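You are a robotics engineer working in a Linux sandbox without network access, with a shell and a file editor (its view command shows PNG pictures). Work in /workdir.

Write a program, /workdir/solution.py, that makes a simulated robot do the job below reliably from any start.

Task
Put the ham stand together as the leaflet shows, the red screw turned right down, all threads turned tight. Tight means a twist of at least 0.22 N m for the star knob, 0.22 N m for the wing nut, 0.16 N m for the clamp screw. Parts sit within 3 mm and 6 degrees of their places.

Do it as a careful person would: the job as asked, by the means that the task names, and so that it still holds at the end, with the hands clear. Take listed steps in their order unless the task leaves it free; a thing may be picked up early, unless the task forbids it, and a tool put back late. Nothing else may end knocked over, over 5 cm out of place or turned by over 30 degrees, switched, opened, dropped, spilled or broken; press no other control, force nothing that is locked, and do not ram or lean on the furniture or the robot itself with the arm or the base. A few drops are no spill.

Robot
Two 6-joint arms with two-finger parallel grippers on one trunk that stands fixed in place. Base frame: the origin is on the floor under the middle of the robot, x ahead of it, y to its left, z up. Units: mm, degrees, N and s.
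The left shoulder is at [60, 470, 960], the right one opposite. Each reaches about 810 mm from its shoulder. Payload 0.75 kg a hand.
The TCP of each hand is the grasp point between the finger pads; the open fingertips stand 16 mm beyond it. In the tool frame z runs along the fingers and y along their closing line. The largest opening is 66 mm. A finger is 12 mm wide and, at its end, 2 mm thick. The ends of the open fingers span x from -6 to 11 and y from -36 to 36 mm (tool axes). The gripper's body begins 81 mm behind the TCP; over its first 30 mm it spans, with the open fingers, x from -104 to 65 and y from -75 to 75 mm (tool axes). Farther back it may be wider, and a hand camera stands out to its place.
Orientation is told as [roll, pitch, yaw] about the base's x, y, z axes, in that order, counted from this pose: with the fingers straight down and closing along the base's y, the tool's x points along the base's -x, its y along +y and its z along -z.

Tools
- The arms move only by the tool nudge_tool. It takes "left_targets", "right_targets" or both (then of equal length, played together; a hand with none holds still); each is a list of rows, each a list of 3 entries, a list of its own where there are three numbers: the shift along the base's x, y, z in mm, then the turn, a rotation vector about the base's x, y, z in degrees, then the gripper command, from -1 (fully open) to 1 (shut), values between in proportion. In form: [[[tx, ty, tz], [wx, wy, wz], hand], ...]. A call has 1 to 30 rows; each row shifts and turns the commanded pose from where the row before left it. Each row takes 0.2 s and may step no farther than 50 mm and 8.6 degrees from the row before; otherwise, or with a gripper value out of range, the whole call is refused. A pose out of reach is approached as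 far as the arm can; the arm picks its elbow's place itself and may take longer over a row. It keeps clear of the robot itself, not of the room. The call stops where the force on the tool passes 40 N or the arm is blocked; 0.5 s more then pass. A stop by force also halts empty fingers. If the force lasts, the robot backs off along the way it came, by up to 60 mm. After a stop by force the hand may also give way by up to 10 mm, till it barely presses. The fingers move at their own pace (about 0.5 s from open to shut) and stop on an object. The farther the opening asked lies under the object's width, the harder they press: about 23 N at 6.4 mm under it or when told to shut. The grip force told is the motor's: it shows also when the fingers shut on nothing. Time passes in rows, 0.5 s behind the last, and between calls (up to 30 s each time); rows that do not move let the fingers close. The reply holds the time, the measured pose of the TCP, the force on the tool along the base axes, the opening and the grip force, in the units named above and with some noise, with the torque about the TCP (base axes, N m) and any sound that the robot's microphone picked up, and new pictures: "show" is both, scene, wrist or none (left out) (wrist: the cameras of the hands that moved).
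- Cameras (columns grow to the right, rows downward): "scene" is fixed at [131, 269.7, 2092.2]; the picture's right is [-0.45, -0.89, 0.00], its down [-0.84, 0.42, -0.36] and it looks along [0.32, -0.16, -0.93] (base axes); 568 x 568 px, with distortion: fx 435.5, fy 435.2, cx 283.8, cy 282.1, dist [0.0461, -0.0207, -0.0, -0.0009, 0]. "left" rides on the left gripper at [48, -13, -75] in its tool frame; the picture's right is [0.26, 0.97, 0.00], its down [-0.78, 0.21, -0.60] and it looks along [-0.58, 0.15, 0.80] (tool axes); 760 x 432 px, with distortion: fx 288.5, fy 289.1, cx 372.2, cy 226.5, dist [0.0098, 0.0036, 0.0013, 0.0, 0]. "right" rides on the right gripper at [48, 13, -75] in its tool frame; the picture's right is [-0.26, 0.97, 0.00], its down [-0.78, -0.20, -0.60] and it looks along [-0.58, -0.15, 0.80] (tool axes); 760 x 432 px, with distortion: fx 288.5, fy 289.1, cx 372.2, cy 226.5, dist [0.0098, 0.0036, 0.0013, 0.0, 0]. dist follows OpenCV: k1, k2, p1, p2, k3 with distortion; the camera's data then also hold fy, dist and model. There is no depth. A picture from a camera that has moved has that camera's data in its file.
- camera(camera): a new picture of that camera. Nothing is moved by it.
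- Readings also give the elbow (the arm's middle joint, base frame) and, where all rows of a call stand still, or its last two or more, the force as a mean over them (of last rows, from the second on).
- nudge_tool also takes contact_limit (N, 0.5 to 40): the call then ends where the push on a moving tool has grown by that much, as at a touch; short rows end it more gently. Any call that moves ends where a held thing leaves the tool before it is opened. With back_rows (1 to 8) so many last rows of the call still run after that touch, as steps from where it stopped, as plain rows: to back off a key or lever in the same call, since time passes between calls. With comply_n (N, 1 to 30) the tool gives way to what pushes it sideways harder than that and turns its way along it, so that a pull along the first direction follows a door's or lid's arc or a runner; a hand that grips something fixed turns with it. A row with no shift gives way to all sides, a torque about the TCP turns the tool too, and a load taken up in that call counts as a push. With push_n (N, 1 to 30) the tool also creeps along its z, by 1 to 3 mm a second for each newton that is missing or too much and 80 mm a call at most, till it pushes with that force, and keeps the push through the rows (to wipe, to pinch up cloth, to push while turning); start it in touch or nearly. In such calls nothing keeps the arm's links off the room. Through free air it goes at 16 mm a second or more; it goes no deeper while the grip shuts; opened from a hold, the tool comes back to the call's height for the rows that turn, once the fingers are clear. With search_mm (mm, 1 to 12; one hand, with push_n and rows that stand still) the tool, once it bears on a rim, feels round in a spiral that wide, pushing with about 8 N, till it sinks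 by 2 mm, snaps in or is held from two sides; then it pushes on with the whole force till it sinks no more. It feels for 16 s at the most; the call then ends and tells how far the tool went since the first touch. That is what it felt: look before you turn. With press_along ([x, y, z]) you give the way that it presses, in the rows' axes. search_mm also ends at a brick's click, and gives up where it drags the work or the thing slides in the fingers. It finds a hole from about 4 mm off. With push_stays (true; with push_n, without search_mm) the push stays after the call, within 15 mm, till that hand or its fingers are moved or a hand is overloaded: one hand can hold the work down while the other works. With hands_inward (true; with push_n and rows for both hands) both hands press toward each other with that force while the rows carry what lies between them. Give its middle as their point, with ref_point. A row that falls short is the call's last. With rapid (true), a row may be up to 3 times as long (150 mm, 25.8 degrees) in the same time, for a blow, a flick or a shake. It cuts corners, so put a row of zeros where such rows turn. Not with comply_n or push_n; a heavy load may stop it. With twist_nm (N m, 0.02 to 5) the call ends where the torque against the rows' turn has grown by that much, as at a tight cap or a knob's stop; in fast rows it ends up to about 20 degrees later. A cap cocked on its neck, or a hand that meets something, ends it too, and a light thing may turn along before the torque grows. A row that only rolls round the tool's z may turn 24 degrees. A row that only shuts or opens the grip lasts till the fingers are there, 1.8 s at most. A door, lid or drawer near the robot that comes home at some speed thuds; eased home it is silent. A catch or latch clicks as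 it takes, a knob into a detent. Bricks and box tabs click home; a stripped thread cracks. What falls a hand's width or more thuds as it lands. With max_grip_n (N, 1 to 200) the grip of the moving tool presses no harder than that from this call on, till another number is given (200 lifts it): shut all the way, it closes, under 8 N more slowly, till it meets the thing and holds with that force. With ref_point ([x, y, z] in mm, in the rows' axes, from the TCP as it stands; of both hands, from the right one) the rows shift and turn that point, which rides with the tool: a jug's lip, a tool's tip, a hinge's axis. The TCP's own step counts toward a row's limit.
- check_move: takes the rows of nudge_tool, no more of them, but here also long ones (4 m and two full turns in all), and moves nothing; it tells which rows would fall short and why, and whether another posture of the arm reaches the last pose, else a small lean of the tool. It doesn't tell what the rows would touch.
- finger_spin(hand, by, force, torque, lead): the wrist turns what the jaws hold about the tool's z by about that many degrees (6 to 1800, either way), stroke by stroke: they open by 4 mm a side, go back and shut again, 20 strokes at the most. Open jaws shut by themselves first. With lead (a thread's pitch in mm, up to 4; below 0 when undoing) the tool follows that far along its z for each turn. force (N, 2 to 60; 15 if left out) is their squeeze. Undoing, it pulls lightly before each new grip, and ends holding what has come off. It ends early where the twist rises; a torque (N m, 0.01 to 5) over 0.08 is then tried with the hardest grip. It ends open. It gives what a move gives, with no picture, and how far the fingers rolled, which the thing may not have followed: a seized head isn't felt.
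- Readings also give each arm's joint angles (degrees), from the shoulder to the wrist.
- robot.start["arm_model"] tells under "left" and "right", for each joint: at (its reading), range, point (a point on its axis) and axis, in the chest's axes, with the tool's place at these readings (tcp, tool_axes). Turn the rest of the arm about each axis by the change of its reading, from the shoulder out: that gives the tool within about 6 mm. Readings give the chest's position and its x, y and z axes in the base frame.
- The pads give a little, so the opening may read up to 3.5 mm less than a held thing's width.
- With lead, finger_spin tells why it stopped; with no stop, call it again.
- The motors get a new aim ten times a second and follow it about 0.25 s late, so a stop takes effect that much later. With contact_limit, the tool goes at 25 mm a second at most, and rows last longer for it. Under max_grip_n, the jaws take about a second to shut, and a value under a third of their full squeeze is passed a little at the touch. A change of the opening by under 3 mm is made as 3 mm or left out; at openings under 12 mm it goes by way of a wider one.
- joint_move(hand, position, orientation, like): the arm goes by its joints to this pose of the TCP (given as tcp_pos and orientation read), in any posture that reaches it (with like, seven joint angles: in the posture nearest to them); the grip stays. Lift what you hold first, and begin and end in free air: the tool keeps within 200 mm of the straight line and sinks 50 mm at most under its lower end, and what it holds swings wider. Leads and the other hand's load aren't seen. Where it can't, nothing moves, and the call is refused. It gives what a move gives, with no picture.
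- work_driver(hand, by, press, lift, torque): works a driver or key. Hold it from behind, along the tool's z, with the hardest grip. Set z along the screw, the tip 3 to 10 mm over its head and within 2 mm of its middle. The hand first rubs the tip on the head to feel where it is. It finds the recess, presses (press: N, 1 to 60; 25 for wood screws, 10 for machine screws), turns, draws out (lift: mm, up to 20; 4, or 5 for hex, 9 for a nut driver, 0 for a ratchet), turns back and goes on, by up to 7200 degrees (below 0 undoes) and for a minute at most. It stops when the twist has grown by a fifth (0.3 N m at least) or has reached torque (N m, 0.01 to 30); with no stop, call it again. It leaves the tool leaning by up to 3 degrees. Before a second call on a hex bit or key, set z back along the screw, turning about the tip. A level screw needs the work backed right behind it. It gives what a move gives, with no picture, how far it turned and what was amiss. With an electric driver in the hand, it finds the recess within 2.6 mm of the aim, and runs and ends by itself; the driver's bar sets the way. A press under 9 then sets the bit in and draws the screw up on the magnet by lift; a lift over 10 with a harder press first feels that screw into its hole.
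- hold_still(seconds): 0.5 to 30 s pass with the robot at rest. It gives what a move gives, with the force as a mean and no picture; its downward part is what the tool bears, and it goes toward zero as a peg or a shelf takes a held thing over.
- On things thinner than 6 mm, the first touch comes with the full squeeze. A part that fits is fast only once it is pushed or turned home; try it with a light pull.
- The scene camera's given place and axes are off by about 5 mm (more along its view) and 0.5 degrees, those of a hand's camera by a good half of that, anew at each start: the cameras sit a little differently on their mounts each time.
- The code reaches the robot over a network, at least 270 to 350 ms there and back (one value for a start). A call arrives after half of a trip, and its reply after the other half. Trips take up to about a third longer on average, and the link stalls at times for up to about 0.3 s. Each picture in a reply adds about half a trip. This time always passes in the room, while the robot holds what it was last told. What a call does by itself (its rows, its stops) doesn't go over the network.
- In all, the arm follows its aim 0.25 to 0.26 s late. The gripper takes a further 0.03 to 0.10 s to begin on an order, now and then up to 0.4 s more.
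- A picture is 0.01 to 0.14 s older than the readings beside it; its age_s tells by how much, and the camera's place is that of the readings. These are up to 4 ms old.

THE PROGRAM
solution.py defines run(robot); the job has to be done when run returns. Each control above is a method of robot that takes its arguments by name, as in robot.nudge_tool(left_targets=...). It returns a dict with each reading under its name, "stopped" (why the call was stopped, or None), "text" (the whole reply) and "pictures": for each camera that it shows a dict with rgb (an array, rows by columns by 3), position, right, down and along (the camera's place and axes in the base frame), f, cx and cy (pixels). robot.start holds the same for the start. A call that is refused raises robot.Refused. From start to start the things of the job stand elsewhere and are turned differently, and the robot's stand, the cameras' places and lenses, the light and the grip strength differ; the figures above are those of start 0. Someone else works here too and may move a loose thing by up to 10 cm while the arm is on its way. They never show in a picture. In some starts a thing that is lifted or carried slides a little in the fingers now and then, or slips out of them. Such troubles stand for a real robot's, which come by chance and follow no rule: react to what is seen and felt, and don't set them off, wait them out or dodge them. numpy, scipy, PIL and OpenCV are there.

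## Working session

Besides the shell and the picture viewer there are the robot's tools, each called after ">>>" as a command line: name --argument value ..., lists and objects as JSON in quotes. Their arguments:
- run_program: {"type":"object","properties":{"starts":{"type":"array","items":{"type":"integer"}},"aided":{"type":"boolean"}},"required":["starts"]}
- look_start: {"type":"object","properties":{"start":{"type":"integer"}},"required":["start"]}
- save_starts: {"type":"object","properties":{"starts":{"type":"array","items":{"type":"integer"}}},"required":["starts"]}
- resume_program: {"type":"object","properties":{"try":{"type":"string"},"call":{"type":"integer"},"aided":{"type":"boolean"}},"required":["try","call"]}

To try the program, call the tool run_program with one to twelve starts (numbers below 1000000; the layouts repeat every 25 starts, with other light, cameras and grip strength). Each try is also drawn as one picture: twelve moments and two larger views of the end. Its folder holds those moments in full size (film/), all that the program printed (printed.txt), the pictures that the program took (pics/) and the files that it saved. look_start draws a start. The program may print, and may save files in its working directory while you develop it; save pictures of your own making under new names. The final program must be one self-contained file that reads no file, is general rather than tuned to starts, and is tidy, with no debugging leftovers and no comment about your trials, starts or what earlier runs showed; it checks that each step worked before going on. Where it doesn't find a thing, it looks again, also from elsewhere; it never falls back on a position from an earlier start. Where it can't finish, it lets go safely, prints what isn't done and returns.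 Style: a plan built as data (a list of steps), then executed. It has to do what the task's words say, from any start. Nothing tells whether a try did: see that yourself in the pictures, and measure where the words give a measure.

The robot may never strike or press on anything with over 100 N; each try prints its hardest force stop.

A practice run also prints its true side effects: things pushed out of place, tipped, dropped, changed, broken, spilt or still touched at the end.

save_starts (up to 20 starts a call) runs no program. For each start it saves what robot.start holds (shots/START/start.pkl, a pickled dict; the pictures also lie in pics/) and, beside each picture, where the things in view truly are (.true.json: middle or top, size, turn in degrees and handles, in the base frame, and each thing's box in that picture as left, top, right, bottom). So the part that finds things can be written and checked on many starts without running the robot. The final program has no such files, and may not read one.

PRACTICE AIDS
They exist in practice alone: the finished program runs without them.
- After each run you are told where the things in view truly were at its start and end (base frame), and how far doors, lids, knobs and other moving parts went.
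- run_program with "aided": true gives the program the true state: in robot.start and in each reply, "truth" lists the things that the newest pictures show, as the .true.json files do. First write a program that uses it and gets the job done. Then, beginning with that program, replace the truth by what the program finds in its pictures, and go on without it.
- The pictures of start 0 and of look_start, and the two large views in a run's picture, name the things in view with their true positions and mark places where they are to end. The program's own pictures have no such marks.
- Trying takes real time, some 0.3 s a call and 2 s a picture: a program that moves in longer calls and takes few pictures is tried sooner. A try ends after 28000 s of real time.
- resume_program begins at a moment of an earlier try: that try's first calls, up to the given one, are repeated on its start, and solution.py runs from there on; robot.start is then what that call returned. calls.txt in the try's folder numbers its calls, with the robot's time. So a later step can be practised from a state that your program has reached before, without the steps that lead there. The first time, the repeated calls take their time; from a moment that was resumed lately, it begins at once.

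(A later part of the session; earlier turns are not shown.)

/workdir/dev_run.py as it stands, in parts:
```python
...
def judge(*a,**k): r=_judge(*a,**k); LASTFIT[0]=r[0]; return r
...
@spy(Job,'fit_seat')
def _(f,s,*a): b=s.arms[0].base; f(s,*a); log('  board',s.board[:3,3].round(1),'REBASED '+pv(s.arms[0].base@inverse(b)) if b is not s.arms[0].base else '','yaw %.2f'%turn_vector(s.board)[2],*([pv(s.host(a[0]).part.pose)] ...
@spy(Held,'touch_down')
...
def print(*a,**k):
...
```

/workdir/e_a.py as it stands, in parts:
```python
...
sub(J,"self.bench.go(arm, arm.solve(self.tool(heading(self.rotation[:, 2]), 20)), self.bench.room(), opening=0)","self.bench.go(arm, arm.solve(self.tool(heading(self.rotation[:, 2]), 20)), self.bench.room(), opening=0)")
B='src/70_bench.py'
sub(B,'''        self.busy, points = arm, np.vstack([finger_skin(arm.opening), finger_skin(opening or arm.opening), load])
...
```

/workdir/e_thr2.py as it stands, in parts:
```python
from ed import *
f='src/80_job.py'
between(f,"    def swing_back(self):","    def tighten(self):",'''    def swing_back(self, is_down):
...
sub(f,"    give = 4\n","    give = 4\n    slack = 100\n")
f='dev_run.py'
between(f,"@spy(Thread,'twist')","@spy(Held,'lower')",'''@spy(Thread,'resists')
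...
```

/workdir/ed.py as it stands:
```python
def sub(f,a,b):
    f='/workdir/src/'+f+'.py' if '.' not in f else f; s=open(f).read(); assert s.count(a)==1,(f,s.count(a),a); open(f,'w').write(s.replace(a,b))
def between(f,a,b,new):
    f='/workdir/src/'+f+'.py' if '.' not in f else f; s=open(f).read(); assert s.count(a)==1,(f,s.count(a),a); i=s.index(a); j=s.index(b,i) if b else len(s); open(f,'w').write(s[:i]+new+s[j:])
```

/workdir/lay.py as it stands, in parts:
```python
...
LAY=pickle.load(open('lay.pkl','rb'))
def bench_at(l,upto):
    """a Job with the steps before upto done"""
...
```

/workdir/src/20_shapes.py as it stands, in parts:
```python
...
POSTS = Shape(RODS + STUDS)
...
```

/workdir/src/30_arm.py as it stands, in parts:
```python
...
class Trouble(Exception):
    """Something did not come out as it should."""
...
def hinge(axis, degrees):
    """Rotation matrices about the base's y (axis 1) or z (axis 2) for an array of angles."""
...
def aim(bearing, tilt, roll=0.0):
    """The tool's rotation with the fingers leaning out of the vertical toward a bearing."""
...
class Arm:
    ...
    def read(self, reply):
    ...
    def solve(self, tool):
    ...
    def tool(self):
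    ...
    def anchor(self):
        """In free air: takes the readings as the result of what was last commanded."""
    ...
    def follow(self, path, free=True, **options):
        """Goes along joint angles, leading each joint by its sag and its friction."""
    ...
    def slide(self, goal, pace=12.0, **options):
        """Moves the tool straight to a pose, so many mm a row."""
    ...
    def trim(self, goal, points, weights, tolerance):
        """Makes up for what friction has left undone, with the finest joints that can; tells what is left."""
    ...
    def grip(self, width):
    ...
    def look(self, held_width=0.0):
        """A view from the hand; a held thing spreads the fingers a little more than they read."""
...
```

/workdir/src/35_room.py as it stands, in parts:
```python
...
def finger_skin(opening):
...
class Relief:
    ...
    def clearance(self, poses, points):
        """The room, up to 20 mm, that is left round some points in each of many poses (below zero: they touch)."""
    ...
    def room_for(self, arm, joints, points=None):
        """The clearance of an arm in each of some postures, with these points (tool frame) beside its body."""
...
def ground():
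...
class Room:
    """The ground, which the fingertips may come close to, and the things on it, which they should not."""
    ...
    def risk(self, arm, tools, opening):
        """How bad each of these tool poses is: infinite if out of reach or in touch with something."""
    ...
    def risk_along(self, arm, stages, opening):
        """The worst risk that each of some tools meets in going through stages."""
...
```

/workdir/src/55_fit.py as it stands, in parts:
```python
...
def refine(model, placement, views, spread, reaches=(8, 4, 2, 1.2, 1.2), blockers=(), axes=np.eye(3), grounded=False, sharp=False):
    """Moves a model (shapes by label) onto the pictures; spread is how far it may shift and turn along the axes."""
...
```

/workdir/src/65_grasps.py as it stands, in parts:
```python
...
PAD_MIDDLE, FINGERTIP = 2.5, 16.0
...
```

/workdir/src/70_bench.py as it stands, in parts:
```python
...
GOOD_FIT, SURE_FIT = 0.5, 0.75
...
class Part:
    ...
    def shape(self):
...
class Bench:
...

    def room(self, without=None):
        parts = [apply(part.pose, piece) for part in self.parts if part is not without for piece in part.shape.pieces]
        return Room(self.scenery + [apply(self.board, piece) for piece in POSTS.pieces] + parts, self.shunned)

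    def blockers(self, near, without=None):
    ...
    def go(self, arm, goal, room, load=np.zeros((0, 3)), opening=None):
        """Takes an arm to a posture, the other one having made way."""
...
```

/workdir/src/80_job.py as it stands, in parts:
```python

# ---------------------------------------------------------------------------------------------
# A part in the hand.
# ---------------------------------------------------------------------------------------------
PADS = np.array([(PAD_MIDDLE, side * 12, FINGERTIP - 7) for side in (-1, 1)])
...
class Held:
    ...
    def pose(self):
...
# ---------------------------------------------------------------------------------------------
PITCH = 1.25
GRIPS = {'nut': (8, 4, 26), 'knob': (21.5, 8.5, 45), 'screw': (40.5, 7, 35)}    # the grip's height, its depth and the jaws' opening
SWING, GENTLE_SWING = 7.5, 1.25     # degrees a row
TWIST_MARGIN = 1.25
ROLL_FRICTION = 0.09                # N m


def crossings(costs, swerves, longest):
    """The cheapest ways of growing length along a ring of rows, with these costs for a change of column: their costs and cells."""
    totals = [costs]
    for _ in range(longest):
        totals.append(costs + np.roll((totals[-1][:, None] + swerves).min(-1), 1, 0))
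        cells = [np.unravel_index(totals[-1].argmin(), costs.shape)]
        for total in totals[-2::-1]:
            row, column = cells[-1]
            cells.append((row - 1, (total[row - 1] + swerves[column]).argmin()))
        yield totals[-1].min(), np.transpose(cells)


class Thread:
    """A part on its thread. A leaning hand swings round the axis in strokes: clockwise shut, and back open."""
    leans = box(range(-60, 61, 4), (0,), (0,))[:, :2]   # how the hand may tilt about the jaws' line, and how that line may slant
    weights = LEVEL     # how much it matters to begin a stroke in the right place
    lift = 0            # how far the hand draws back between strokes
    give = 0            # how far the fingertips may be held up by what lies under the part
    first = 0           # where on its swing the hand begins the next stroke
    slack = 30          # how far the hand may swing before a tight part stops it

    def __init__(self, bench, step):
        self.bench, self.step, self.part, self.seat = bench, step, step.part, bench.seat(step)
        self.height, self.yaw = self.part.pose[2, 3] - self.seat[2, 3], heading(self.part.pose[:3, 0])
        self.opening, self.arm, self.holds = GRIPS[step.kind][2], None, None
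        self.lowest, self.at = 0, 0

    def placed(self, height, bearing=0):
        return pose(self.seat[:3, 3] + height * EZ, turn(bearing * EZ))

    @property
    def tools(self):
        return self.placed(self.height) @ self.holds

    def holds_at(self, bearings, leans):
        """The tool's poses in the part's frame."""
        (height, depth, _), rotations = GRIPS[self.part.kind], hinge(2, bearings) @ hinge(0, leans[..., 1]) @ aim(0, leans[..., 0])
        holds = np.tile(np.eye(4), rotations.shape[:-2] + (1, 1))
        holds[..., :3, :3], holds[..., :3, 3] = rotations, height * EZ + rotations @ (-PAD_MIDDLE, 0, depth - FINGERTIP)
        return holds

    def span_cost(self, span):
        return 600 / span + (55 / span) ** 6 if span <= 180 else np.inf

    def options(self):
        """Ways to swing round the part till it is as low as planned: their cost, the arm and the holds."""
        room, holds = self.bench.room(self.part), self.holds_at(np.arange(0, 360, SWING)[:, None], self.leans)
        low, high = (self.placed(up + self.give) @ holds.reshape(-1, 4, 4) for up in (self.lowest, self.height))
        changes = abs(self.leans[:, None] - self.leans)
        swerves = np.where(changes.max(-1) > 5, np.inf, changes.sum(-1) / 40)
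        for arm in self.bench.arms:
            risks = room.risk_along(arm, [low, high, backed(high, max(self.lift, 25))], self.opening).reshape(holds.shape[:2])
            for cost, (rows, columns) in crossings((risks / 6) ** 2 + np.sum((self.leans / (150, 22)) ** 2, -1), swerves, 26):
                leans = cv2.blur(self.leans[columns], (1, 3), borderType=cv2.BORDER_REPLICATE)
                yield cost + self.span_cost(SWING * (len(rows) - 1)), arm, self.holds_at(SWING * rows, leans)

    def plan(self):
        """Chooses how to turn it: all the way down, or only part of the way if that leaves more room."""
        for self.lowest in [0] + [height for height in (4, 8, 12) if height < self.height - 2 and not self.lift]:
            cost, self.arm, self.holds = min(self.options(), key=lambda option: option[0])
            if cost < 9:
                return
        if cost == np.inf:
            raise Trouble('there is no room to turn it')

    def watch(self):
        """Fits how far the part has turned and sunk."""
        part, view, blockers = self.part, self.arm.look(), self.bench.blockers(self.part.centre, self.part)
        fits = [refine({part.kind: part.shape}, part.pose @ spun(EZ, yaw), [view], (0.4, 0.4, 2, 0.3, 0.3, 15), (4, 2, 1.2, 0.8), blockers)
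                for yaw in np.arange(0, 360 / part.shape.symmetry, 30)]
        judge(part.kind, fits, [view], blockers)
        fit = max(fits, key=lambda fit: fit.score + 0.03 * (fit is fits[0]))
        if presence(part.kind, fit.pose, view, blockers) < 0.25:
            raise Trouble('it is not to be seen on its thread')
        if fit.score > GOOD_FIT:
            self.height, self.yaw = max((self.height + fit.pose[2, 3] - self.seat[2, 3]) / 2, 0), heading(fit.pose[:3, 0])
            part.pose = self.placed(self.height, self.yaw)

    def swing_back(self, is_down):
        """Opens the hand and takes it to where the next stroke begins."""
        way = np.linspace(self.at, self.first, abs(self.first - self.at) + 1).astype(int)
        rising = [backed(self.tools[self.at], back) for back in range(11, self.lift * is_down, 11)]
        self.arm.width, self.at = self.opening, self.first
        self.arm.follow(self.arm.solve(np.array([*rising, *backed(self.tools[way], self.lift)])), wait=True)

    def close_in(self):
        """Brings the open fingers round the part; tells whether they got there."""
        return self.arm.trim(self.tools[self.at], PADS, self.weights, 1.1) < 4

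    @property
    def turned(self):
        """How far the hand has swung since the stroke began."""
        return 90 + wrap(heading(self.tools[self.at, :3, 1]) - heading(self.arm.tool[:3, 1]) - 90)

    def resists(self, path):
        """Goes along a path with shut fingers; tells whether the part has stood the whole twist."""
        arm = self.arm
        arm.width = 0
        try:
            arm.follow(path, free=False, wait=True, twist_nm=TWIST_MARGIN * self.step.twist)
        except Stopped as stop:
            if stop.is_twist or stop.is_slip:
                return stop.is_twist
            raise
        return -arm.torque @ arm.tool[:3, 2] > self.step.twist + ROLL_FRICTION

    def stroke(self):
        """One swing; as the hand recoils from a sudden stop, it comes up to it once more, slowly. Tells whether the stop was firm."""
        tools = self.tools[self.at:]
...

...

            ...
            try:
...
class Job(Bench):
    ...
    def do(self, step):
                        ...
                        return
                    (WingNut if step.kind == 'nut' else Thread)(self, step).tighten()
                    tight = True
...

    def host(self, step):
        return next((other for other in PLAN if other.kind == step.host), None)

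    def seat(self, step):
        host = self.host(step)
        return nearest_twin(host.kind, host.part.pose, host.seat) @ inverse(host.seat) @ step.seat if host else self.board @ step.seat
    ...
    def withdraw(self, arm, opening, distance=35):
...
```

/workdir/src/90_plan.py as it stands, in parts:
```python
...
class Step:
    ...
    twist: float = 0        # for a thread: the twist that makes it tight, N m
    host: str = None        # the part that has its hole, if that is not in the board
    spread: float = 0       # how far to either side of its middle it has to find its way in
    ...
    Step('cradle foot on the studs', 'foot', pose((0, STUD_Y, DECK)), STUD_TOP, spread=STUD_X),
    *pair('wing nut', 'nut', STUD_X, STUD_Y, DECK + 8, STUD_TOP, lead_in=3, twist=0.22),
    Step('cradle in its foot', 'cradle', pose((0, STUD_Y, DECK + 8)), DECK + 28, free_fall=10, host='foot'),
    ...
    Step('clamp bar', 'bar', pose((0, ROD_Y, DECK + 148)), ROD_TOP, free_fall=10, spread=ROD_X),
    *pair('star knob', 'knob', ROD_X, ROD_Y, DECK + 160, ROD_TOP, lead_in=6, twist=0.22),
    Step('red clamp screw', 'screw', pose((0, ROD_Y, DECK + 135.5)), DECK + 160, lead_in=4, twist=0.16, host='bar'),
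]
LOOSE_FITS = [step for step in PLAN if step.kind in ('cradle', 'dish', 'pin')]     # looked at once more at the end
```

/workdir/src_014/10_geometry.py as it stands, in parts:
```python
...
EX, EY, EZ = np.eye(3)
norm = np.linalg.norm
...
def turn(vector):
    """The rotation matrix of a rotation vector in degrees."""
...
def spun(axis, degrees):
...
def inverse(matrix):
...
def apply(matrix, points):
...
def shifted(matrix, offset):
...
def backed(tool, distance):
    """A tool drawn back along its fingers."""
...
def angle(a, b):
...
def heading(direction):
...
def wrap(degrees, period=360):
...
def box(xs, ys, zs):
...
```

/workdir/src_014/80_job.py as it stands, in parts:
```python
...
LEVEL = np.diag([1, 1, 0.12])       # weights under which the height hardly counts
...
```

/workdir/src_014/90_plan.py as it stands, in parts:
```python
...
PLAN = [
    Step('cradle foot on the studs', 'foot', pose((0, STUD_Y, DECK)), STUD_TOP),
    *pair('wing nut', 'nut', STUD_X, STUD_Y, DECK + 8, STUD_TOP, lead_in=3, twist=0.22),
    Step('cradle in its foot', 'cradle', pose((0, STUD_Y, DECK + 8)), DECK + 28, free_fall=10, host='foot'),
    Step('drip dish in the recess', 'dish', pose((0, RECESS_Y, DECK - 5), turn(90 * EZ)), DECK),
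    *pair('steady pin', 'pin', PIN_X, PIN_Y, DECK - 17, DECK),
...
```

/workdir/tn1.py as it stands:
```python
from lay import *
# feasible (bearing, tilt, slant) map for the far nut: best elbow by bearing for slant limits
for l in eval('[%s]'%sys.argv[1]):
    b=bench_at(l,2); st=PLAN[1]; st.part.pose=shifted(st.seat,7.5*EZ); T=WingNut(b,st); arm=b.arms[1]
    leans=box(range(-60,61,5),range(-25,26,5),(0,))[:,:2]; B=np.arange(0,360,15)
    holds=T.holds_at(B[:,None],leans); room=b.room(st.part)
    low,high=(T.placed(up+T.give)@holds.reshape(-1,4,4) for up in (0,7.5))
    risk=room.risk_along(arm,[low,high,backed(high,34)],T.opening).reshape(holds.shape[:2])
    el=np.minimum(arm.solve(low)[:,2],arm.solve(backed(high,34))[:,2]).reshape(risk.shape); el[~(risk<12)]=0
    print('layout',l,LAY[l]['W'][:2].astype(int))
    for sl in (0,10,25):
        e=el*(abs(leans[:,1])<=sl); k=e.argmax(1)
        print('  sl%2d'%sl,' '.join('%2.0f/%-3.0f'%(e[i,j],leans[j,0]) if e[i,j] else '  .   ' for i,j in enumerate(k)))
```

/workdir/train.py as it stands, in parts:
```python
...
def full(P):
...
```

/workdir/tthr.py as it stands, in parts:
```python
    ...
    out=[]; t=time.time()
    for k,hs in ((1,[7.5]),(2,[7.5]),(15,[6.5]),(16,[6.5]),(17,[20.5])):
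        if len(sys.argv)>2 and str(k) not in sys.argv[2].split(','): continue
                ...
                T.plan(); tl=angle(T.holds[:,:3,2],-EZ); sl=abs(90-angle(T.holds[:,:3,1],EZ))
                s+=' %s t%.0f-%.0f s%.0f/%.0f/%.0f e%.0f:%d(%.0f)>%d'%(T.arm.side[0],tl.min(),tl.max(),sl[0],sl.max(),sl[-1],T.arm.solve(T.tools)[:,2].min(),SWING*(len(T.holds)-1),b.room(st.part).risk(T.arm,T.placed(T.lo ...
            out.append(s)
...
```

```bash
cd /workdir && cp -r src src_023 && python - <<'E'
from ed import *
sub('70_bench','''    def room(self, without=None):
        parts = [apply(part.pose, piece) for part in self.parts if part is not without for piece in part.shape.pieces]
        return Room(self.scenery + [apply(self.board, piece) for piece in POSTS.pieces] + parts, self.shunned)
''','''    def room(self, *without, besides=()):
        parts = [apply(part.pose, piece) for part in self.parts if part not in without for piece in part.shape.pieces]
        return Room([*self.scenery, *besides, *parts, *(apply(self.board, piece) for piece in POSTS.pieces)], self.shunned)
''')
between('80_job','PITCH = 1.25','def crossings','''PITCH = 1.25
GRIPS = {'nut': (8, 0, 26), 'knob': (21.5, 8.5, 45), 'screw': (40.5, 7, 35)}    # the grip's height, its depth and the jaws' opening
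SWING, STEP = 7.5, 3.75     # degrees a row, at speed and when feeling for the twist
TWIST_DOUBT = 0.1           # N m that the joints' friction may add to a reading


''')
between('80_job','class Thread:','# ---------------------------------------------------------------------------------------------\n# Carrying out a step.','''class Thread:
    """A part on its thread. A leaning hand swings round the axis in strokes: clockwise shut, and back open."""
    leans = box(range(-60, 61, 4), (0,), (0,))[:, :2]   # how the hand may tilt about the jaws' line, and how that line may slant
    steady_elbow = 42   # with the elbow stretched further, the arm wanders
    lift = 0            # how far the hand draws back between strokes
    first = 0           # where on its swing the hand begins the next stroke
    slack = 70          # how far the hand may swing before a tight part stops it
    watch_every = 4     # strokes

    def __init__(self, bench, step, base):
        self.bench, self.step, self.part, self.base, self.seat = bench, step, step.part, base, bench.seat(step)
        self.height, self.yaw = self.part.pose[2, 3] - self.seat[2, 3], heading(self.part.pose[:3, 0])
        self.opening, self.arm, self.holds = GRIPS[step.kind][2], None, None
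        self.lowest, self.at = 0, 0

    def placed(self, height, bearing=0):
        return pose(self.seat[:3, 3] + height * EZ, turn(bearing * EZ))

    def level(self, height):
        """The frame of the holds while the part stands so high."""
        return self.placed(height)

    @property
    def tools(self):
        return self.level(self.height) @ self.holds

    def depths(self, rotations):
        """How far the fingertips reach past the grip."""
        return np.full(rotations.shape[:-2], GRIPS[self.part.kind][1])

    def holds_at(self, bearings, leans):
        rotations = hinge(2, bearings) @ hinge(0, leans[..., 1]) @ aim(0, leans[..., 0])
        holds = np.tile(np.eye(4), rotations.shape[:-2] + (1, 1))
        holds[..., :3, :3], holds[..., :3, 3] = rotations, GRIPS[self.part.kind][0] * EZ - PAD_MIDDLE * rotations[..., 0]
        return backed(holds, FINGERTIP - self.depths(rotations)[..., None])

    def room(self):
        return self.bench.room(self.part)

    def span_cost(self, span):
        return 600 / span + (55 / span) ** 6 if span <= 180 else np.inf

    def options(self):
        """Ways to swing round the part till it is as low as planned: their cost, the arm and the holds."""
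        room, holds = self.room(), self.holds_at(np.arange(0, 360, SWING)[:, None], self.leans)
        low, high = (self.level(height) @ holds.reshape(-1, 4, 4) for height in (self.lowest, self.height))
        changes = abs(self.leans[:, None] - self.leans)
        swerves = np.where(changes.max(-1) > 5, np.inf, changes.sum(-1) / 40)
        for arm in self.bench.arms:
            risks = room.risk_along(arm, [low, high, backed(high, max(self.lift, 25))], self.opening)
            costs = (risks / 6) ** 2 + (np.maximum(self.steady_elbow - arm.solve(low)[:, 2], 0) / 9) ** 2
            for cost, (rows, columns) in crossings(costs.reshape(holds.shape[:2]) + np.sum((self.leans / (150, 22)) ** 2, -1), swerves, 26):
                leans = cv2.blur(self.leans[columns], (1, 3), borderType=cv2.BORDER_REPLICATE)
                yield cost + self.span_cost(SWING * (len(rows) - 1)), arm, self.holds_at(SWING * rows, leans)

    def plan(self):
        """Chooses how to turn it: all the way down, or only part of the way if that leaves more room."""
        for self.lowest in [0] + [height for height in (4, 8, 12) if height < self.height - 2 and not self.lift]:
            cost, self.arm, self.holds = min(self.options(), key=lambda option: option[0])
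            if cost < 11:
                return
        if cost == np.inf:
            raise Trouble('there is no room to turn it')

    def watch(self):
        """Fits how far the part has turned and sunk, and makes sure that the stand has stayed where it was."""
        part, base, view = self.part, self.base, self.arm.look()
        still, moved = (refine({base.kind: base.shape}, base.pose, [view], (spread, spread, 0.2, 0.1, 0.1, spread / 3), (6, 3, 2, 1.2),
                               self.bench.blockers(part.centre, base)) for spread in (0.5, 3))
        if moved.share > still.share + 0.1 and norm(apply(moved.pose @ inverse(base.pose), part.centre) - part.centre) > 3:
            raise Trouble('the stand has slid')
        blockers = self.bench.blockers(part.centre, part)
        fits = [refine({part.kind: part.shape}, part.pose @ spun(EZ, yaw), [view], (0.4, 0.4, 2, 0.3, 0.3, 15), (4, 2, 1.2, 0.8), blockers)
                for yaw in np.arange(0, 360 / part.shape.symmetry, 30)]
        judge(part.kind, fits, [view], blockers)
        fit = max(fits, key=lambda fit: fit.score + 0.03 * (fit is fits[0]))
        if fit.score < GOOD_FIT:
            raise Trouble('it is not to be seen on its thread')
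        self.height, self.yaw = max((self.height + fit.pose[2, 3] - self.seat[2, 3]) / 2, 0), heading(fit.pose[:3, 0])
        part.pose = self.placed(self.height, self.yaw)

    def swing_back(self, is_down):
        """Opens the hand and takes it to where the next stroke begins."""
        way = np.linspace(self.at, self.first, abs(self.first - self.at) + 1).astype(int)
        rising = [backed(self.tools[self.at], back) for back in np.arange(11, self.lift * is_down, 11)]
        self.arm.width, self.at = self.opening, self.first
        self.arm.follow(self.arm.solve(np.array([*rising, *backed(self.tools[way], self.lift)])), wait=True)

    def close_in(self):
        """Brings the open fingers round the part; tells whether they got there."""
        return self.arm.trim(self.tools[self.at], PADS, LEVEL, 1.1) < 4

    @property
    def turned(self):
        """How far the hand has swung since the stroke began."""
        return 90 + wrap(heading(self.tools[self.at, :3, 1]) - heading(self.arm.tool[:3, 1]) - 90)

    @property
    def twist(self):
        return -self.arm.torque @ self.arm.tool[:3, 2]

    def path(self):
        """The postures of the next stroke, in which the hand sinks with the thread."""
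        tools = self.tools[self.at:]
        return self.arm.solve(shifted(tools, -np.outer(np.minimum(np.arange(len(tools)) * SWING * PITCH / 360, self.height), EZ)))

    def rush(self, path):
        """Swings at speed; tells whether nothing hindered that."""
        try:
            self.arm.follow(path[1:], free=False, wait=True, twist_nm=1.25 * self.step.twist)
        except Stopped as stop:
            if stop.is_twist or stop.is_slip:
                return False
            raise
        return True

    def lean_on(self, path):
        """Swings on step by step; tells the hardest twist that the part has stood."""
        arm, hardest = self.arm, 0
        steps = np.linspace(path[:-1], path[1:], round(SWING / STEP) + 1, axis=1)[:, 1:].reshape(-1, 6)
        arm.grip(0)
        opening = arm.opening
        try:
            for joints in steps[max(round(self.turned / STEP), 0):][:round(self.slack / STEP)]:
                arm.follow([joints], free=False)
                hardest = max(hardest, self.twist)
                if hardest > self.step.twist + 2 * TWIST_DOUBT or arm.opening < opening - 5:
                    break
        except Stopped as stop:
            if not stop.is_slip:
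                raise
        return max(hardest, self.twist)

    def stroke(self, gently):
        """One swing; tells whether the part has stood the whole twist."""
        path, self.arm.width = self.path(), 0
        if not gently and self.rush(path) and self.twist < self.step.twist + TWIST_DOUBT:
            return False
        return self.lean_on(path) > self.step.twist + TWIST_DOUBT

    def work(self):
        """Strokes as far down as planned; tells whether the part has stood the twist twice running."""
        stood = 0
        for count in range(1, int(2.5 * 360 * (self.height + 3) / PITCH / SWING / len(self.holds)) + 6):
            is_in = self.close_in()
            if is_in:
                stood, turned = (stood + 1) * self.stroke(stood > 0), self.turned
                self.yaw, self.height = self.yaw - turned, max(self.height - PITCH * turned / 360, 0)
                self.part.pose = self.placed(self.height, self.yaw)
                self.at = int(np.clip(self.at + round(turned / SWING), 0, len(self.holds) - 1))
            self.swing_back(True)
            if stood == 2 or self.height < self.lowest:
                return stood == 2
            if count % self.watch_every == 0 or stood or not is_in:
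                self.watch()
        raise Trouble('it does not come tight')

    def tighten(self):
        tight = False
        while not tight:
            self.plan()
            self.at = self.first
            start = backed(self.tools[self.at], self.lift)
            self.bench.go(self.arm, self.arm.solve(backed(start, max(25 - self.lift, 0))), self.bench.room(), opening=self.opening)
            try:
                self.arm.slide(start, 8)
                tight = self.work()
            finally:
                self.bench.withdraw(self.arm, self.opening, max(25 - self.lift, 0))


class WingNut(Thread):
    """With their tips on the foot, the fingers pinch the hub and slip on against the wings when it gets hard."""
    leans = box(range(-45, 46, 5), range(-15, 16, 5), (0,))[:, :2]
    steady_elbow = 52
    slack = 130
    watch_every = 1
    press = 5           # how far under the foot's top the fingertips are aimed

    @property
    def lift(self):
        return 33 + self.height

    @property
    def first(self):
        """The first hold that lies between the wings."""
        leads = (heading(self.holds[:, :3, 1].T) - self.yaw) % 180
        return np.argmax((leads > 55) & (leads < 122))

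    def level(self, height):
        return self.placed(0)

    def depths(self, rotations):
        lowest = (rotations[..., 2, :] @ box((-4.5, 6), (-10, 10), (0,)).T).min(-1)
        return (GRIPS['nut'][0] + lowest) / -rotations[..., 2, 2]

    def room(self):
        boss = apply(self.base.pose, self.base.shape.pieces[1])
        return self.bench.room(self.part, self.base, besides=[boss])

    def span_cost(self, span):
        """Only a swing of about half a turn meets the wings however they stand."""
        return max(185 - span, 0) / 4 + 15 * (span < 170) if span > 100 else np.inf

    def close_in(self):
        arm, start = self.arm, shifted(self.tools[self.first], 2 * EZ)
        if self.at != self.first:
            self.swing_back(False)
        arm.slide(start, 8, free=False)
        if arm.tool[2, 3] > start[2, 3] + 9:
            return False
        arm.anchor()
        if arm.trim(start, PADS, np.diag([1, 1, 0.4]), 1.1) > 4:
            return False
        arm.follow(self.path()[:1], free=False)
        return True

    def path(self):
        return self.arm.solve(shifted(self.tools[self.at:], -self.press * EZ))


''')
sub('80_job',"(WingNut if step.kind == 'nut' else Thread)(self, step).tighten()","(WingNut if step.kind == 'nut' else Thread)(self, step, step_for(step.base).part).tighten()")
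sub('80_job','''    def host(self, step):
        return next((other for other in PLAN if other.kind == step.host), None)

''','')
s=open('src/80_job.py').read().replace('self.host(step)','step_for(step.host)'); open('src/80_job.py','w').write(s)
sub('90_plan','''    host: str = None ''','''    base: str = None        # for a thread: the part that it bears on
    host: str = None ''')
sub('90_plan',"lead_in=3, twist=0.22)","lead_in=4.5, twist=0.22, base='foot')")
sub('90_plan',"lead_in=6, twist=0.22)","lead_in=6, twist=0.22, base='bar')")
sub('90_plan',"lead_in=4, twist=0.16, host='bar')","lead_in=17, twist=0.16, base='bar', host='bar')")
sub('90_plan',"# looked at once more at the end\n","""# looked at once more at the end


def step_for(kind):
    return next((step for step in PLAN if step.kind == kind), None)
""")
s=open('dev_run.py').read().replace('s.host(a[0])','step_for(a[0].host)'); open('dev_run.py','w').write(s)
s=open('tthr.py').read().replace("(b,st)\n","(b,st,step_for(st.base).part)\n").replace("b.room(st.part).risk(T.arm,T.placed(T.lowest+T.give)@T.holds,T.opening).max()","T.room().risk(T.arm,T.level(T.lowest)@T.holds,T.opening).max()").replace("(17,[20.5])","(17,[7.5])"); open('tthr.py','w').write(s)
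E
OPENBLAS_NUM_THREADS=1 python tthr.py all 1,2
```

```text
0 [523   0]  r t15-35 s3/15/7 e44:187(5)>0 | r t10-11 s5/5/0 e52:187(1)>0 1s
1 [473   0]  r t7-21 s5/10/0 e50:187(2)>0 | r t10-10 s0/0/0 e60:187(2)>0 1s
2 [423 100]  r t14-25 s10/15/5 e49:187(2)>0 | r t0-10 s0/0/0 e52:187(2)>0 1s
3 [473  50]  r t14-25 s10/15/5 e50:187(2)>0 | r t5-10 s0/0/0 e51:187(2)>0 1s
4 [423 -50]  r t5-5 s0/0/0 e65:187(2)>0 | r t10-10 s0/0/0 e87:187(2)>0 1s
5 [423 100]  r t14-25 s10/15/5 e51:187(2)>0 | r t0-10 s0/0/0 e52:187(2)>0 1s
6 [423 100]  r t15-25 s15/15/10 e49:187(2)>0 | r t10-11 s5/5/0 e52:187(1)>0 1s
7 [573  50]  r t35-45 s2/15/15 e29:105(inf)>0 | r t15-25 s5/15/0 e49:187(2)>0 1s
8 [473   0]  r t8-16 s0/10/0 e50:187(2)>0 | r t10-10 s0/0/0 e60:187(2)>0 1s
9 [423   0]  r t0-5 s0/0/0 e57:187(2)>0 | r t10-10 s0/0/0 e74:187(2)>0 1s
10 [473 100]  r t19-30 s15/15/15 e35:172(5)>0 | r t10-11 s5/5/5 e49:187(1)>0 1s
11 [373 100]  r t5-15 s5/5/0 e49:187(1)>0 | r t10-10 s0/0/0 e52:187(2)>0 1s
12 [473   0]  r t7-20 s5/10/0 e50:187(2)>0 | r t10-10 s0/0/0 e60:187(2)>0 1s
13 [523 -50]  r t10-30 s5/10/10 e48:187(4)>0 | r t10-10 s0/0/0 e58:187(2)>0 1s
14 [423 100]  r t14-25 s10/15/5 e49:187(2)>0 | r t0-10 s0/0/0 e51:187(2)>0 1s
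15 [423 100]  r t14-25 s10/15/5 e50:187(2)>0 | r t0-10 s0/0/0 e53:187(2)>0 1s
16 [523 -50]  r t10-25 s3/10/5 e48:187(4)>0 | r t10-10 s0/0/0 e58:187(2)>0 1s
17 [423  50]  r t7-11 s5/5/0 e50:187(1)>0 | r t10-10 s0/0/0 e62:187(2)>0 1s
18 [473   0]  r t8-16 s0/10/0 e50:187(2)>0 | r t10-10 s0/0/0 e60:187(2)>0 1s
19 [373 200]  l t7-11 s0/5/5 e51:187(1)>0 | l t10-10 s0/0/0 e58:187(2)>0 1s
20 [423  50]  r t5-11 s0/5/0 e50:187(2)>0 | r t10-10 s0/0/0 e59:187(2)>0 1s
21 [523   0]  r t15-35 s3/15/7 e47:187(5)>0 | r t5-10 s0/0/0 e51:187(2)>0 1s
22 [523  50]  r t25-42 s13/13/13 e48:127(5)>0 | r t11-16 s10/10/5 e48:187(2)>0 1s
23 [473   0]  r t5-20 s0/5/5 e48:187(2)>0 | r t10-10 s0/0/0 e62:187(2)>0 1s
24 [423 100]  r t14-25 s10/15/5 e50:187(2)>0 | r t0-10 s0/0/0 e51:187(2)>0 1s
```

```bash
cd /workdir && python - <<'E'
from ed import *
sub('80_job',"return np.argmax((leads > 55) & (leads < 122))","return np.argmax((leads > 50) & (leads < np.clip(300 - SWING * len(leads), 120, 132)))")
open('tn1.py','w').write('''from lay import *
for l in eval('[%s]'%sys.argv[1]):
    b=bench_at(l,2); st=PLAN[1]; st.part.pose=shifted(st.seat,7.5*EZ); T=WingNut(b,st,step_for('foot').part); arm=b.arms[1]
    leans=box(range(-60,61,5),range(-30,31,5),(0,))[:,:2]; B=np.arange(0,360,15)
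    holds=T.holds_at(B[:,None],leans); room=T.room()
    low=T.level(0)@holds.reshape(-1,4,4)
    risk=room.risk_along(arm,[low,backed(low,T.lift)],T.opening).reshape(holds.shape[:2])
    el=np.minimum(arm.solve(low)[:,2],arm.solve(backed(low,T.lift))[:,2]).reshape(risk.shape); el[~(risk<12)]=0
    print('layout',l,LAY[l]['W'][:2].astype(int))
    for sl in (0,15,20,25,30):
        e=el*(abs(leans[:,1])<=sl); k=e.argmax(1)
        print('  sl%2d'%sl,' '.join('%2.0f/%-3.0f'%(e[i,j],leans[j,0]) if e[i,j] else '  .   ' for i,j in enumerate(k)))
''')
E
OPENBLAS_NUM_THREADS=1 python tn1.py 7,22,10; cat train6.log
```

```text
layout 7 [573  50]
  sl 0 64/55  55/40  51/35    .      .    61/60    .      .      .      .      .      .    60/-50 37/-30   .      .      .    47/-45   .      .      .      .      .      .   
  sl15 73/55  75/50  69/45  62/45  49/45  61/60  49/45    .      .      .      .    33/-25 67/-50 65/-40   .    56/-40 41/-40 53/-45 41/-35   .      .      .      .    46/35 
  sl20 73/55  77/50  75/50  68/50  49/45  61/60  57/50  33/40    .      .      .    44/-25 70/-45 73/-45   .    63/-45 41/-40 53/-45 41/-35 29/-30   .      .    26/20  54/35 
  sl25 79/55  77/50  76/50  68/50  49/45  61/60  57/50  44/40    .      .    32/-10 52/-25 77/-50 75/-45 71/-45 63/-45 41/-40 53/-45 41/-35 29/-30   .      .    42/20  60/35 
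  sl30 82/55  77/50  82/55  68/50  49/45  61/60  57/50  53/40  39/25  37/5   45/-10 63/-30 80/-50 75/-45 72/-45 63/-45 41/-40 53/-45 41/-35 29/-30 40/-20 39/0   49/15  66/35 
layout 22 [523  50]
  sl 0 76/55  70/40  67/35  37/20  31/20  77/60  45/40    .      .      .      .    34/-30 72/-50 58/-30   .      .      .    66/-45 29/-30   .      .      .      .    48/40 
  sl15 84/55  86/50  82/45  77/45  68/45  77/60  67/45  51/40    .      .    38/-15 55/-25 79/-50 78/-40   .    72/-40 58/-35 70/-45 62/-35 48/-30   .      .    46/25  63/35 
  sl20 84/50  88/50  87/50  82/50  68/45  77/60  74/50  58/40  43/20  36/5   50/-15 62/-25 82/-45 85/-45   .    78/-45 58/-35 70/-45 62/-35 56/-30 42/-15 38/0   53/20  69/35 
  sl25 90/55  88/50  88/50  82/50  68/45  77/60  74/50  65/40  53/20  50/5   56/-10 68/-25 88/-50 87/-45 84/-45 78/-45 58/-35 70/-45 62/-35 56/-30 53/-20 51/0   61/20  74/35 
  sl30 92/55  88/50  93/55  82/50  68/45  77/60  74/50  70/40  61/25  59/5   64/-10 76/-30 90/-50 89/-45 85/-45 78/-45 58/-35 70/-45 62/-35 56/-30 61/-20 60/0   66/15  78/35 
layout 10 [473 100]
  sl 0 74/55  72/40  71/35  48/20  46/20  87/60  61/40  43/40    .      .      .    34/-30 68/-45 61/-30 59/-25   .    33/-15 77/-45 51/-30 29/-30   .      .      .    46/40 
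  sl15 84/55  89/50  87/45  85/45  78/45  87/60  78/45  65/40  49/40  32/5   44/-15 59/-25 80/-45 82/-40 83/-40 80/-40 74/-40 80/-45 72/-35 61/-30 49/-40 33/5   49/25  64/35 
  sl20 85/50  91/50  88/45  90/50  78/45  87/60  84/50  71/40  57/35  49/5   56/-15 66/-25 83/-45 88/-45 83/-40 86/-45 74/-40 80/-45 72/-35 67/-30 57/-35 49/0   57/20  70/35 
  sl25 90/55  91/50  90/45  90/50  78/45  87/60  84/50  76/40  65/30  59/5   62/-10 72/-25 89/-50 88/-45 83/-40 86/-45 74/-40 80/-45 72/-35 67/-30 65/-30 59/0   65/20  76/35 
  sl30 93/55  91/50  91/45  90/50  78/45  87/60  84/50  81/40  71/25  67/5   69/-10 79/-30 92/-50 90/-40 92/-45 86/-45 74/-40 80/-45 72/-35 67/-30 71/-25 67/0   70/15  81/35 
params 205871
```

```bash
cd /workdir && python - <<'E'
from ed import *
sub('80_job',"return np.argmax((leads > 50) & (leads < np.clip(300 - SWING * len(leads), 120, 132)))","return np.argmax((leads > 54) & (leads < 122))")
sub('80_job',"leans = box(range(-45, 46, 5), range(-15, 16, 5), (0,))[:, :2]\n","leans = box(range(-55, 56, 5), range(-30, 31, 5), (0,))[:, :2]\n    stage = 1\n")
sub('80_job',"    lift = 0            # how far","    stage = 4           # the height at which it may be changed to another way of turning\n    lift = 0            # how far")
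sub('80_job',"for self.lowest in [0] + [height for height in (4, 8, 12) if height < self.height - 2 and not self.lift]:","for self.lowest in [0] + [self.stage] * (self.height > 1.5 * self.stage):")
sub('80_job',"return max(185 - span, 0) / 4 + 15 * (span < 170) if span > 100 else np.inf","return max(185 - span, 0) / 4 if span > (125 if self.lowest else 175) else np.inf")
sub('80_job',"            for cost, (rows, columns) in crossings(costs.reshape(holds.shape[:2]) + np.sum((self.leans / (150, 22)) ** 2, -1), swerves, 26):","            for cost, (rows, columns) in crossings(costs.reshape(holds.shape[:2]) + awkward, swerves, 26):")
sub('80_job',"        for arm in self.bench.arms:\n            risks = room.risk_along(arm, [low","        awkward = np.sum((self.leans / (150, 22)) ** 2, -1) + (self.leans[:, 1] / 20) ** 6\n        for arm in self.bench.arms:\n            risks = room.risk_along(arm, [low")
s=open('tthr.py').read().replace("T.height=T.lowest","T.height=T.lowest*.99").replace("T.height=T.lowest*.99*.99","T.height=T.lowest*.99"); open('tthr.py','w').write(s)
E
OPENBLAS_NUM_THREADS=1 python tthr.py 0,2,7,10,13,21,22 1,2; OPENBLAS_NUM_THREADS=1 python tthr.py all 15,16,17;
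```

```text
Traceback (most recent call last):
  File "/workdir/tthr.py", line 10, in <module>
    T.plan(); tl=angle(T.holds[:,:3,2],-EZ); sl=abs(90-angle(T.holds[:,:3,1],EZ))
    ~~~~~~^^
  File "/workdir/src/80_job.py", line 221, in plan
    for self.lowest in [0] + [self.stage] * (self.height > 1.5 * self.stage):
                             ~~~~~~~~~~~~~^~~~~~~~~~~~~~~~~~~~~~~~~~~~~~~~~~
TypeError: can't multiply sequence by non-int of type 'numpy.bool'
Traceback (most recent call last):
  File "/workdir/tthr.py", line 10, in <module>
    T.plan(); tl=angle(T.holds[:,:3,2],-EZ); sl=abs(90-angle(T.holds[:,:3,1],EZ))
    ~~~~~~^^
  File "/workdir/src/80_job.py", line 221, in plan
    for self.lowest in [0] + [self.stage] * (self.height > 1.5 * self.stage):
                             ~~~~~~~~~~~~~^~~~~~~~~~~~~~~~~~~~~~~~~~~~~~~~~~
TypeError: can't multiply sequence by non-int of type 'numpy.bool'
```

```bash
cd /workdir && python - <<'E'
from ed import *
sub('80_job',"for self.lowest in [0] + [self.stage] * (self.height > 1.5 * self.stage):","for self.lowest in (0, self.stage) if self.height > 1.5 * self.stage else (0,):")
E
OPENBLAS_NUM_THREADS=1 python tthr.py 0,2,7,10,13,21,22 1,2; OPENBLAS_NUM_THREADS=1 python tthr.py all 15,16,17;
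```

```text
0 [523   0]  r t15-35 s3/15/7 e44:187(5)>1 r t15-35 s3/15/7 e44:187(5)>0 | r t10-11 s5/5/0 e52:187(1)>0 4s
2 [423 100]  r t14-25 s10/15/5 e49:187(2)>0 | r t0-10 s0/0/0 e52:187(2)>0 2s
7 [573  50]  r t31-44 s13/23/23 e30:127(inf)>1 r t28-44 s30/30/30 e29:180(inf)>0 | r t15-21 s0/15/0 e49:187(2)>0 2s
10 [473 100]  r t22-37 s13/15/15 e46:150(5)>1 r t20-30 s20/20/15 e46:180(5)>0 | r t10-11 s5/5/5 e49:187(1)>0 4s
13 [523 -50]  r t10-25 s3/10/5 e48:187(4)>0 | r t10-10 s0/0/0 e58:187(2)>0 2s
21 [523   0]  r t15-35 s3/15/7 e47:187(5)>1 r t15-35 s3/15/7 e47:187(5)>0 | r t5-10 s0/0/0 e51:187(2)>0 3s
22 [523  50]  r t25-42 s13/13/13 e48:127(5)>1 r t25-40 s25/25/18 e42:180(7)>0 | r t5-15 s5/5/0 e47:187(1)>0 3s
0 [523   0]  l t48-55 s0/0/0 e34:105(1)>0 | l t36-39 s0/0/0 e40:135(1)>0 | l t28-43 s0/0/0 e39:75(5)>4 l t28-39 s0/0/0 e34:67(5)>0 1s
1 [473   0]  l t44-44 s0/0/0 e42:112(1)>0 | l t24-24 s0/0/0 e44:142(1)>0 | l t16-35 s0/0/0 e40:82(5)>0 0s
2 [423 100]  l t20-20 s0/0/0 e44:157(1)>0 | l t4-4 s0/0/0 e69:180(0)>0 | l t4-4 s0/0/0 e57:105(2)>0 1s
3 [473  50]  l t40-40 s0/0/0 e42:120(1)>0 | l t20-20 s0/0/0 e46:165(1)>0 | l t12-27 s0/0/0 e41:90(4)>0 1s
4 [423 -50]  l t40-47 s0/0/0 e40:120(1)>0 | l t24-24 s0/0/0 e43:142(1)>0 | l t16-35 s0/0/0 e41:75(5)>0 1s
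5 [423 100]  l t16-16 s0/0/0 e44:165(1)>0 | l t0-0 s0/0/0 e70:180(0)>0 | l t4-4 s0/0/0 e59:105(2)>0 1s
6 [423 100]  l t20-20 s0/0/0 e45:157(1)>0 | l t4-4 s0/0/0 e69:180(0)>0 | l t4-4 s0/0/0 e58:105(2)>0 0s
7 [573  50]  l t48-55 s0/0/0 e35:82(1)>0 | l t40-40 s0/0/0 e40:120(1)>0 | l t32-43 s0/0/0 e35:67(5)>4 l t32-40 s0/0/0 e31:60(5)>0 1s
8 [473   0]  l t40-47 s0/0/0 e38:120(1)>0 | l t28-28 s0/0/0 e44:157(1)>0 | l t16-32 s0/0/0 e39:82(5)>0 1s
9 [423   0]  l t36-36 s0/0/0 e40:135(1)>0 | l t16-16 s0/0/0 e47:180(1)>0 | l t9-24 s0/0/0 e40:90(3)>0 0s
10 [473 100]  l t32-35 s0/0/0 e42:142(1)>0 | l t4-4 s0/0/0 e58:180(0)>0 | l t8-8 s0/0/0 e44:105(2)>0 0s
11 [373 100]  l t8-8 s0/0/0 e55:180(0)>0 | l t0-0 s0/0/0 e78:180(0)>0 | l t4-4 s0/0/0 e69:105(2)>0 1s
12 [473   0]  l t44-44 s0/0/0 e40:112(1)>0 | l t24-24 s0/0/0 e43:142(1)>0 | l t16-35 s0/0/0 e38:82(5)>0 0s
13 [523 -50]  l t48-59 s0/0/0 e37:82(1)>0 | l t40-47 s0/0/0 e37:120(1)>0 | l t32-48 s0/0/0 e35:60(5)>4 l t32-43 s0/0/0 e38:45(5)>0 1s
14 [423 100]  l t20-20 s0/0/0 e46:157(0)>0 | l t4-4 s0/0/0 e70:180(0)>0 | l t4-4 s0/0/0 e59:105(2)>0 0s
15 [423 100]  l t20-20 s0/0/0 e43:165(1)>0 | l t0-0 s0/0/0 e69:180(0)>0 | l t4-4 s0/0/0 e58:105(2)>0 0s
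16 [523 -50]  l t48-59 s0/0/0 e37:82(1)>0 | l t40-47 s0/0/0 e37:120(1)>0 | l t32-48 s0/0/0 e35:60(5)>4 l t32-43 s0/0/0 e38:45(5)>0 1s
17 [423  50]  l t28-32 s0/0/0 e41:142(1)>0 | l t8-8 s0/0/0 e57:180(0)>0 | l t8-12 s0/0/0 e46:97(2)>0 0s
18 [473   0]  l t44-44 s0/0/0 e42:112(1)>0 | l t24-24 s0/0/0 e44:142(1)>0 | l t16-32 s0/0/0 e37:82(5)>0 0s
19 [373 200]  l t0-0 s0/0/0 e71:180(0)>0 | l t0-0 s0/0/0 e90:180(0)>0 | l t4-4 s0/0/0 e84:105(2)>0 1s
20 [423  50]  l t24-24 s0/0/0 e44:142(1)>0 | l t4-4 s0/0/0 e61:180(0)>0 | l t8-8 s0/0/0 e48:105(2)>0 0s
21 [523   0]  l t48-55 s0/0/0 e34:105(1)>0 | l t36-39 s0/0/0 e39:135(1)>0 | l t28-43 s0/0/0 e40:75(5)>4 l t28-39 s0/0/0 e35:67(5)>0 1s
22 [523  50]  l t48-51 s0/0/0 e38:112(1)>0 | l t28-32 s0/0/0 e43:142(1)>0 | l t20-32 s0/0/0 e35:75(4)>0 0s
23 [473   0]  l t44-44 s0/0/0 e39:112(1)>0 | l t24-24 s0/0/0 e42:142(1)>0 | l t16-31 s0/0/0 e37:75(5)>0 0s
24 [423 100]  l t20-20 s0/0/0 e45:165(1)>0 | l t0-0 s0/0/0 e70:180(0)>0 | l t4-4 s0/0/0 e59:105(2)>0 0s
```

```bash
cd /workdir && cat > t.py <<'E'
from lay import *
b=bench_at(7,2); st=PLAN[1]; st.part.pose=shifted(st.seat,7.5*EZ); T=WingNut(b,st,step_for('foot').part)
for h in (7.5,.9):
    T.height=h; T.plan(); np.set_printoptions(linewidth=200,suppress=True)
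    print(heading(T.holds[:,:3,1].T).round()); print(angle(T.holds[:,:3,2],-EZ).round()); print((90-angle(T.holds[:,:3,1],EZ)).round()); print(T.arm.solve(T.tools)[:,2].round()); print(T.arm.solve(backed(T.tools,T.lift))[:,2].round()); print(T.room().risk(T.arm,T.tools,26).round(1)); print(T.room().whole.room_for(T.arm,T.arm.solve(T.tools)).round()); print(T.room().things.clearance(T.tools,finger_skin(26)).round(1)); print(ground().clearance(T.tools,finger_skin(26)).round(1))
E
OPENBLAS_NUM_THREADS=1 python t.py
```

```text
[-172.  180.  172.  165.  158.  150.  142.  135.  128.  120.  112.  105.   98.   90.   83.   75.   68.   60.]
[43. 44. 44. 40. 39. 39. 41. 39. 38. 36. 36. 36. 36. 37. 36. 35. 33. 31.]
[-13. -10.  -5.   0.   5.   8.  10.  10.  10.  10.  10.  10.  10.  12.  15.  18.  22.  23.]
[30. 38. 41. 37. 36. 41. 51. 53. 53. 52. 54. 53. 52. 51. 49. 46. 43. 39.]
[36. 44. 46. 42. 41. 47. 56. 59. 59. 59. 60. 59. 58. 57. 55. 52. 48. 45.]
[6.  6.5 5.7 7.7 inf 6.2 5.6 4.8 4.6 2.7 2.6 1.9 1.5 2.4 2.4 4.9 6.  7.5]
[ 3.  4.  7. 15. 15. 15. 11. 15. 15. 15. 15. 15. 15. 15. 15. 15. 15. 15.]
[3.8 2.  2.  1.  0.  1.5 1.7 2.  2.1 3.6 3.6 4.5 5.2 4.  4.  2.  1.6 1. ]
[7.3 7.5 7.7 8.  7.7 7.6 7.5 7.5 7.5 7.5 7.5 7.5 7.5 7.4 7.2 7.1 6.9 6.8]
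[-142. -150. -158. -165. -172.  180.  172.  165.  158.  150.  142.  135.  128.  120.  112.  105.   98.   90.   83.   75.   68.   60.   52.   45.   38.]
[36. 37. 38. 40. 42. 44. 44. 40. 39. 39. 41. 39. 38. 36. 36. 35. 33. 32. 30. 29. 28. 29. 30. 30. 31.]
[-30. -28. -25. -20. -15. -10.  -5.   0.   5.   8.  10.  10.  10.  10.  10.  12.  15.  20.  23.  25.  27.  28.  30.  30.  30.]
[29. 34. 33. 31. 34. 38. 41. 37. 36. 41. 51. 53. 53. 52. 54. 51. 48. 44. 41. 36. 33. 33. 36. 36. 38.]
[34. 38. 38. 36. 38. 43. 45. 42. 41. 46. 56. 58. 58. 58. 59. 57. 53. 49. 46. 41. 38. 38. 40. 40. 43.]
[4.4 6.  6.  6.7 5.8 6.5 5.7 7.7 inf 6.2 5.6 4.8 4.6 2.7 2.6 1.5 2.4 2.6 2.7 3.1 3.5 3.5 3.2 3.2 7.6]
[11. 12. 12.  8.  6.  4.  7. 15. 15. 15. 11. 15. 15. 15. 15. 15. 15. 15. 15. 15. 15. 15. 15. 15. 15.]
[4.  2.  2.  2.  2.5 2.  2.  1.  0.  1.5 1.7 2.  2.1 3.6 3.6 5.3 4.  4.  4.  4.  4.  4.  4.  4.  1. ]
[6.5 6.6 6.7 7.  7.2 7.5 7.7 8.  7.7 7.6 7.5 7.5 7.5 7.5 7.5 7.4 7.2 7.  6.8 6.7 6.7 6.6 6.5 6.5 6.5]
```

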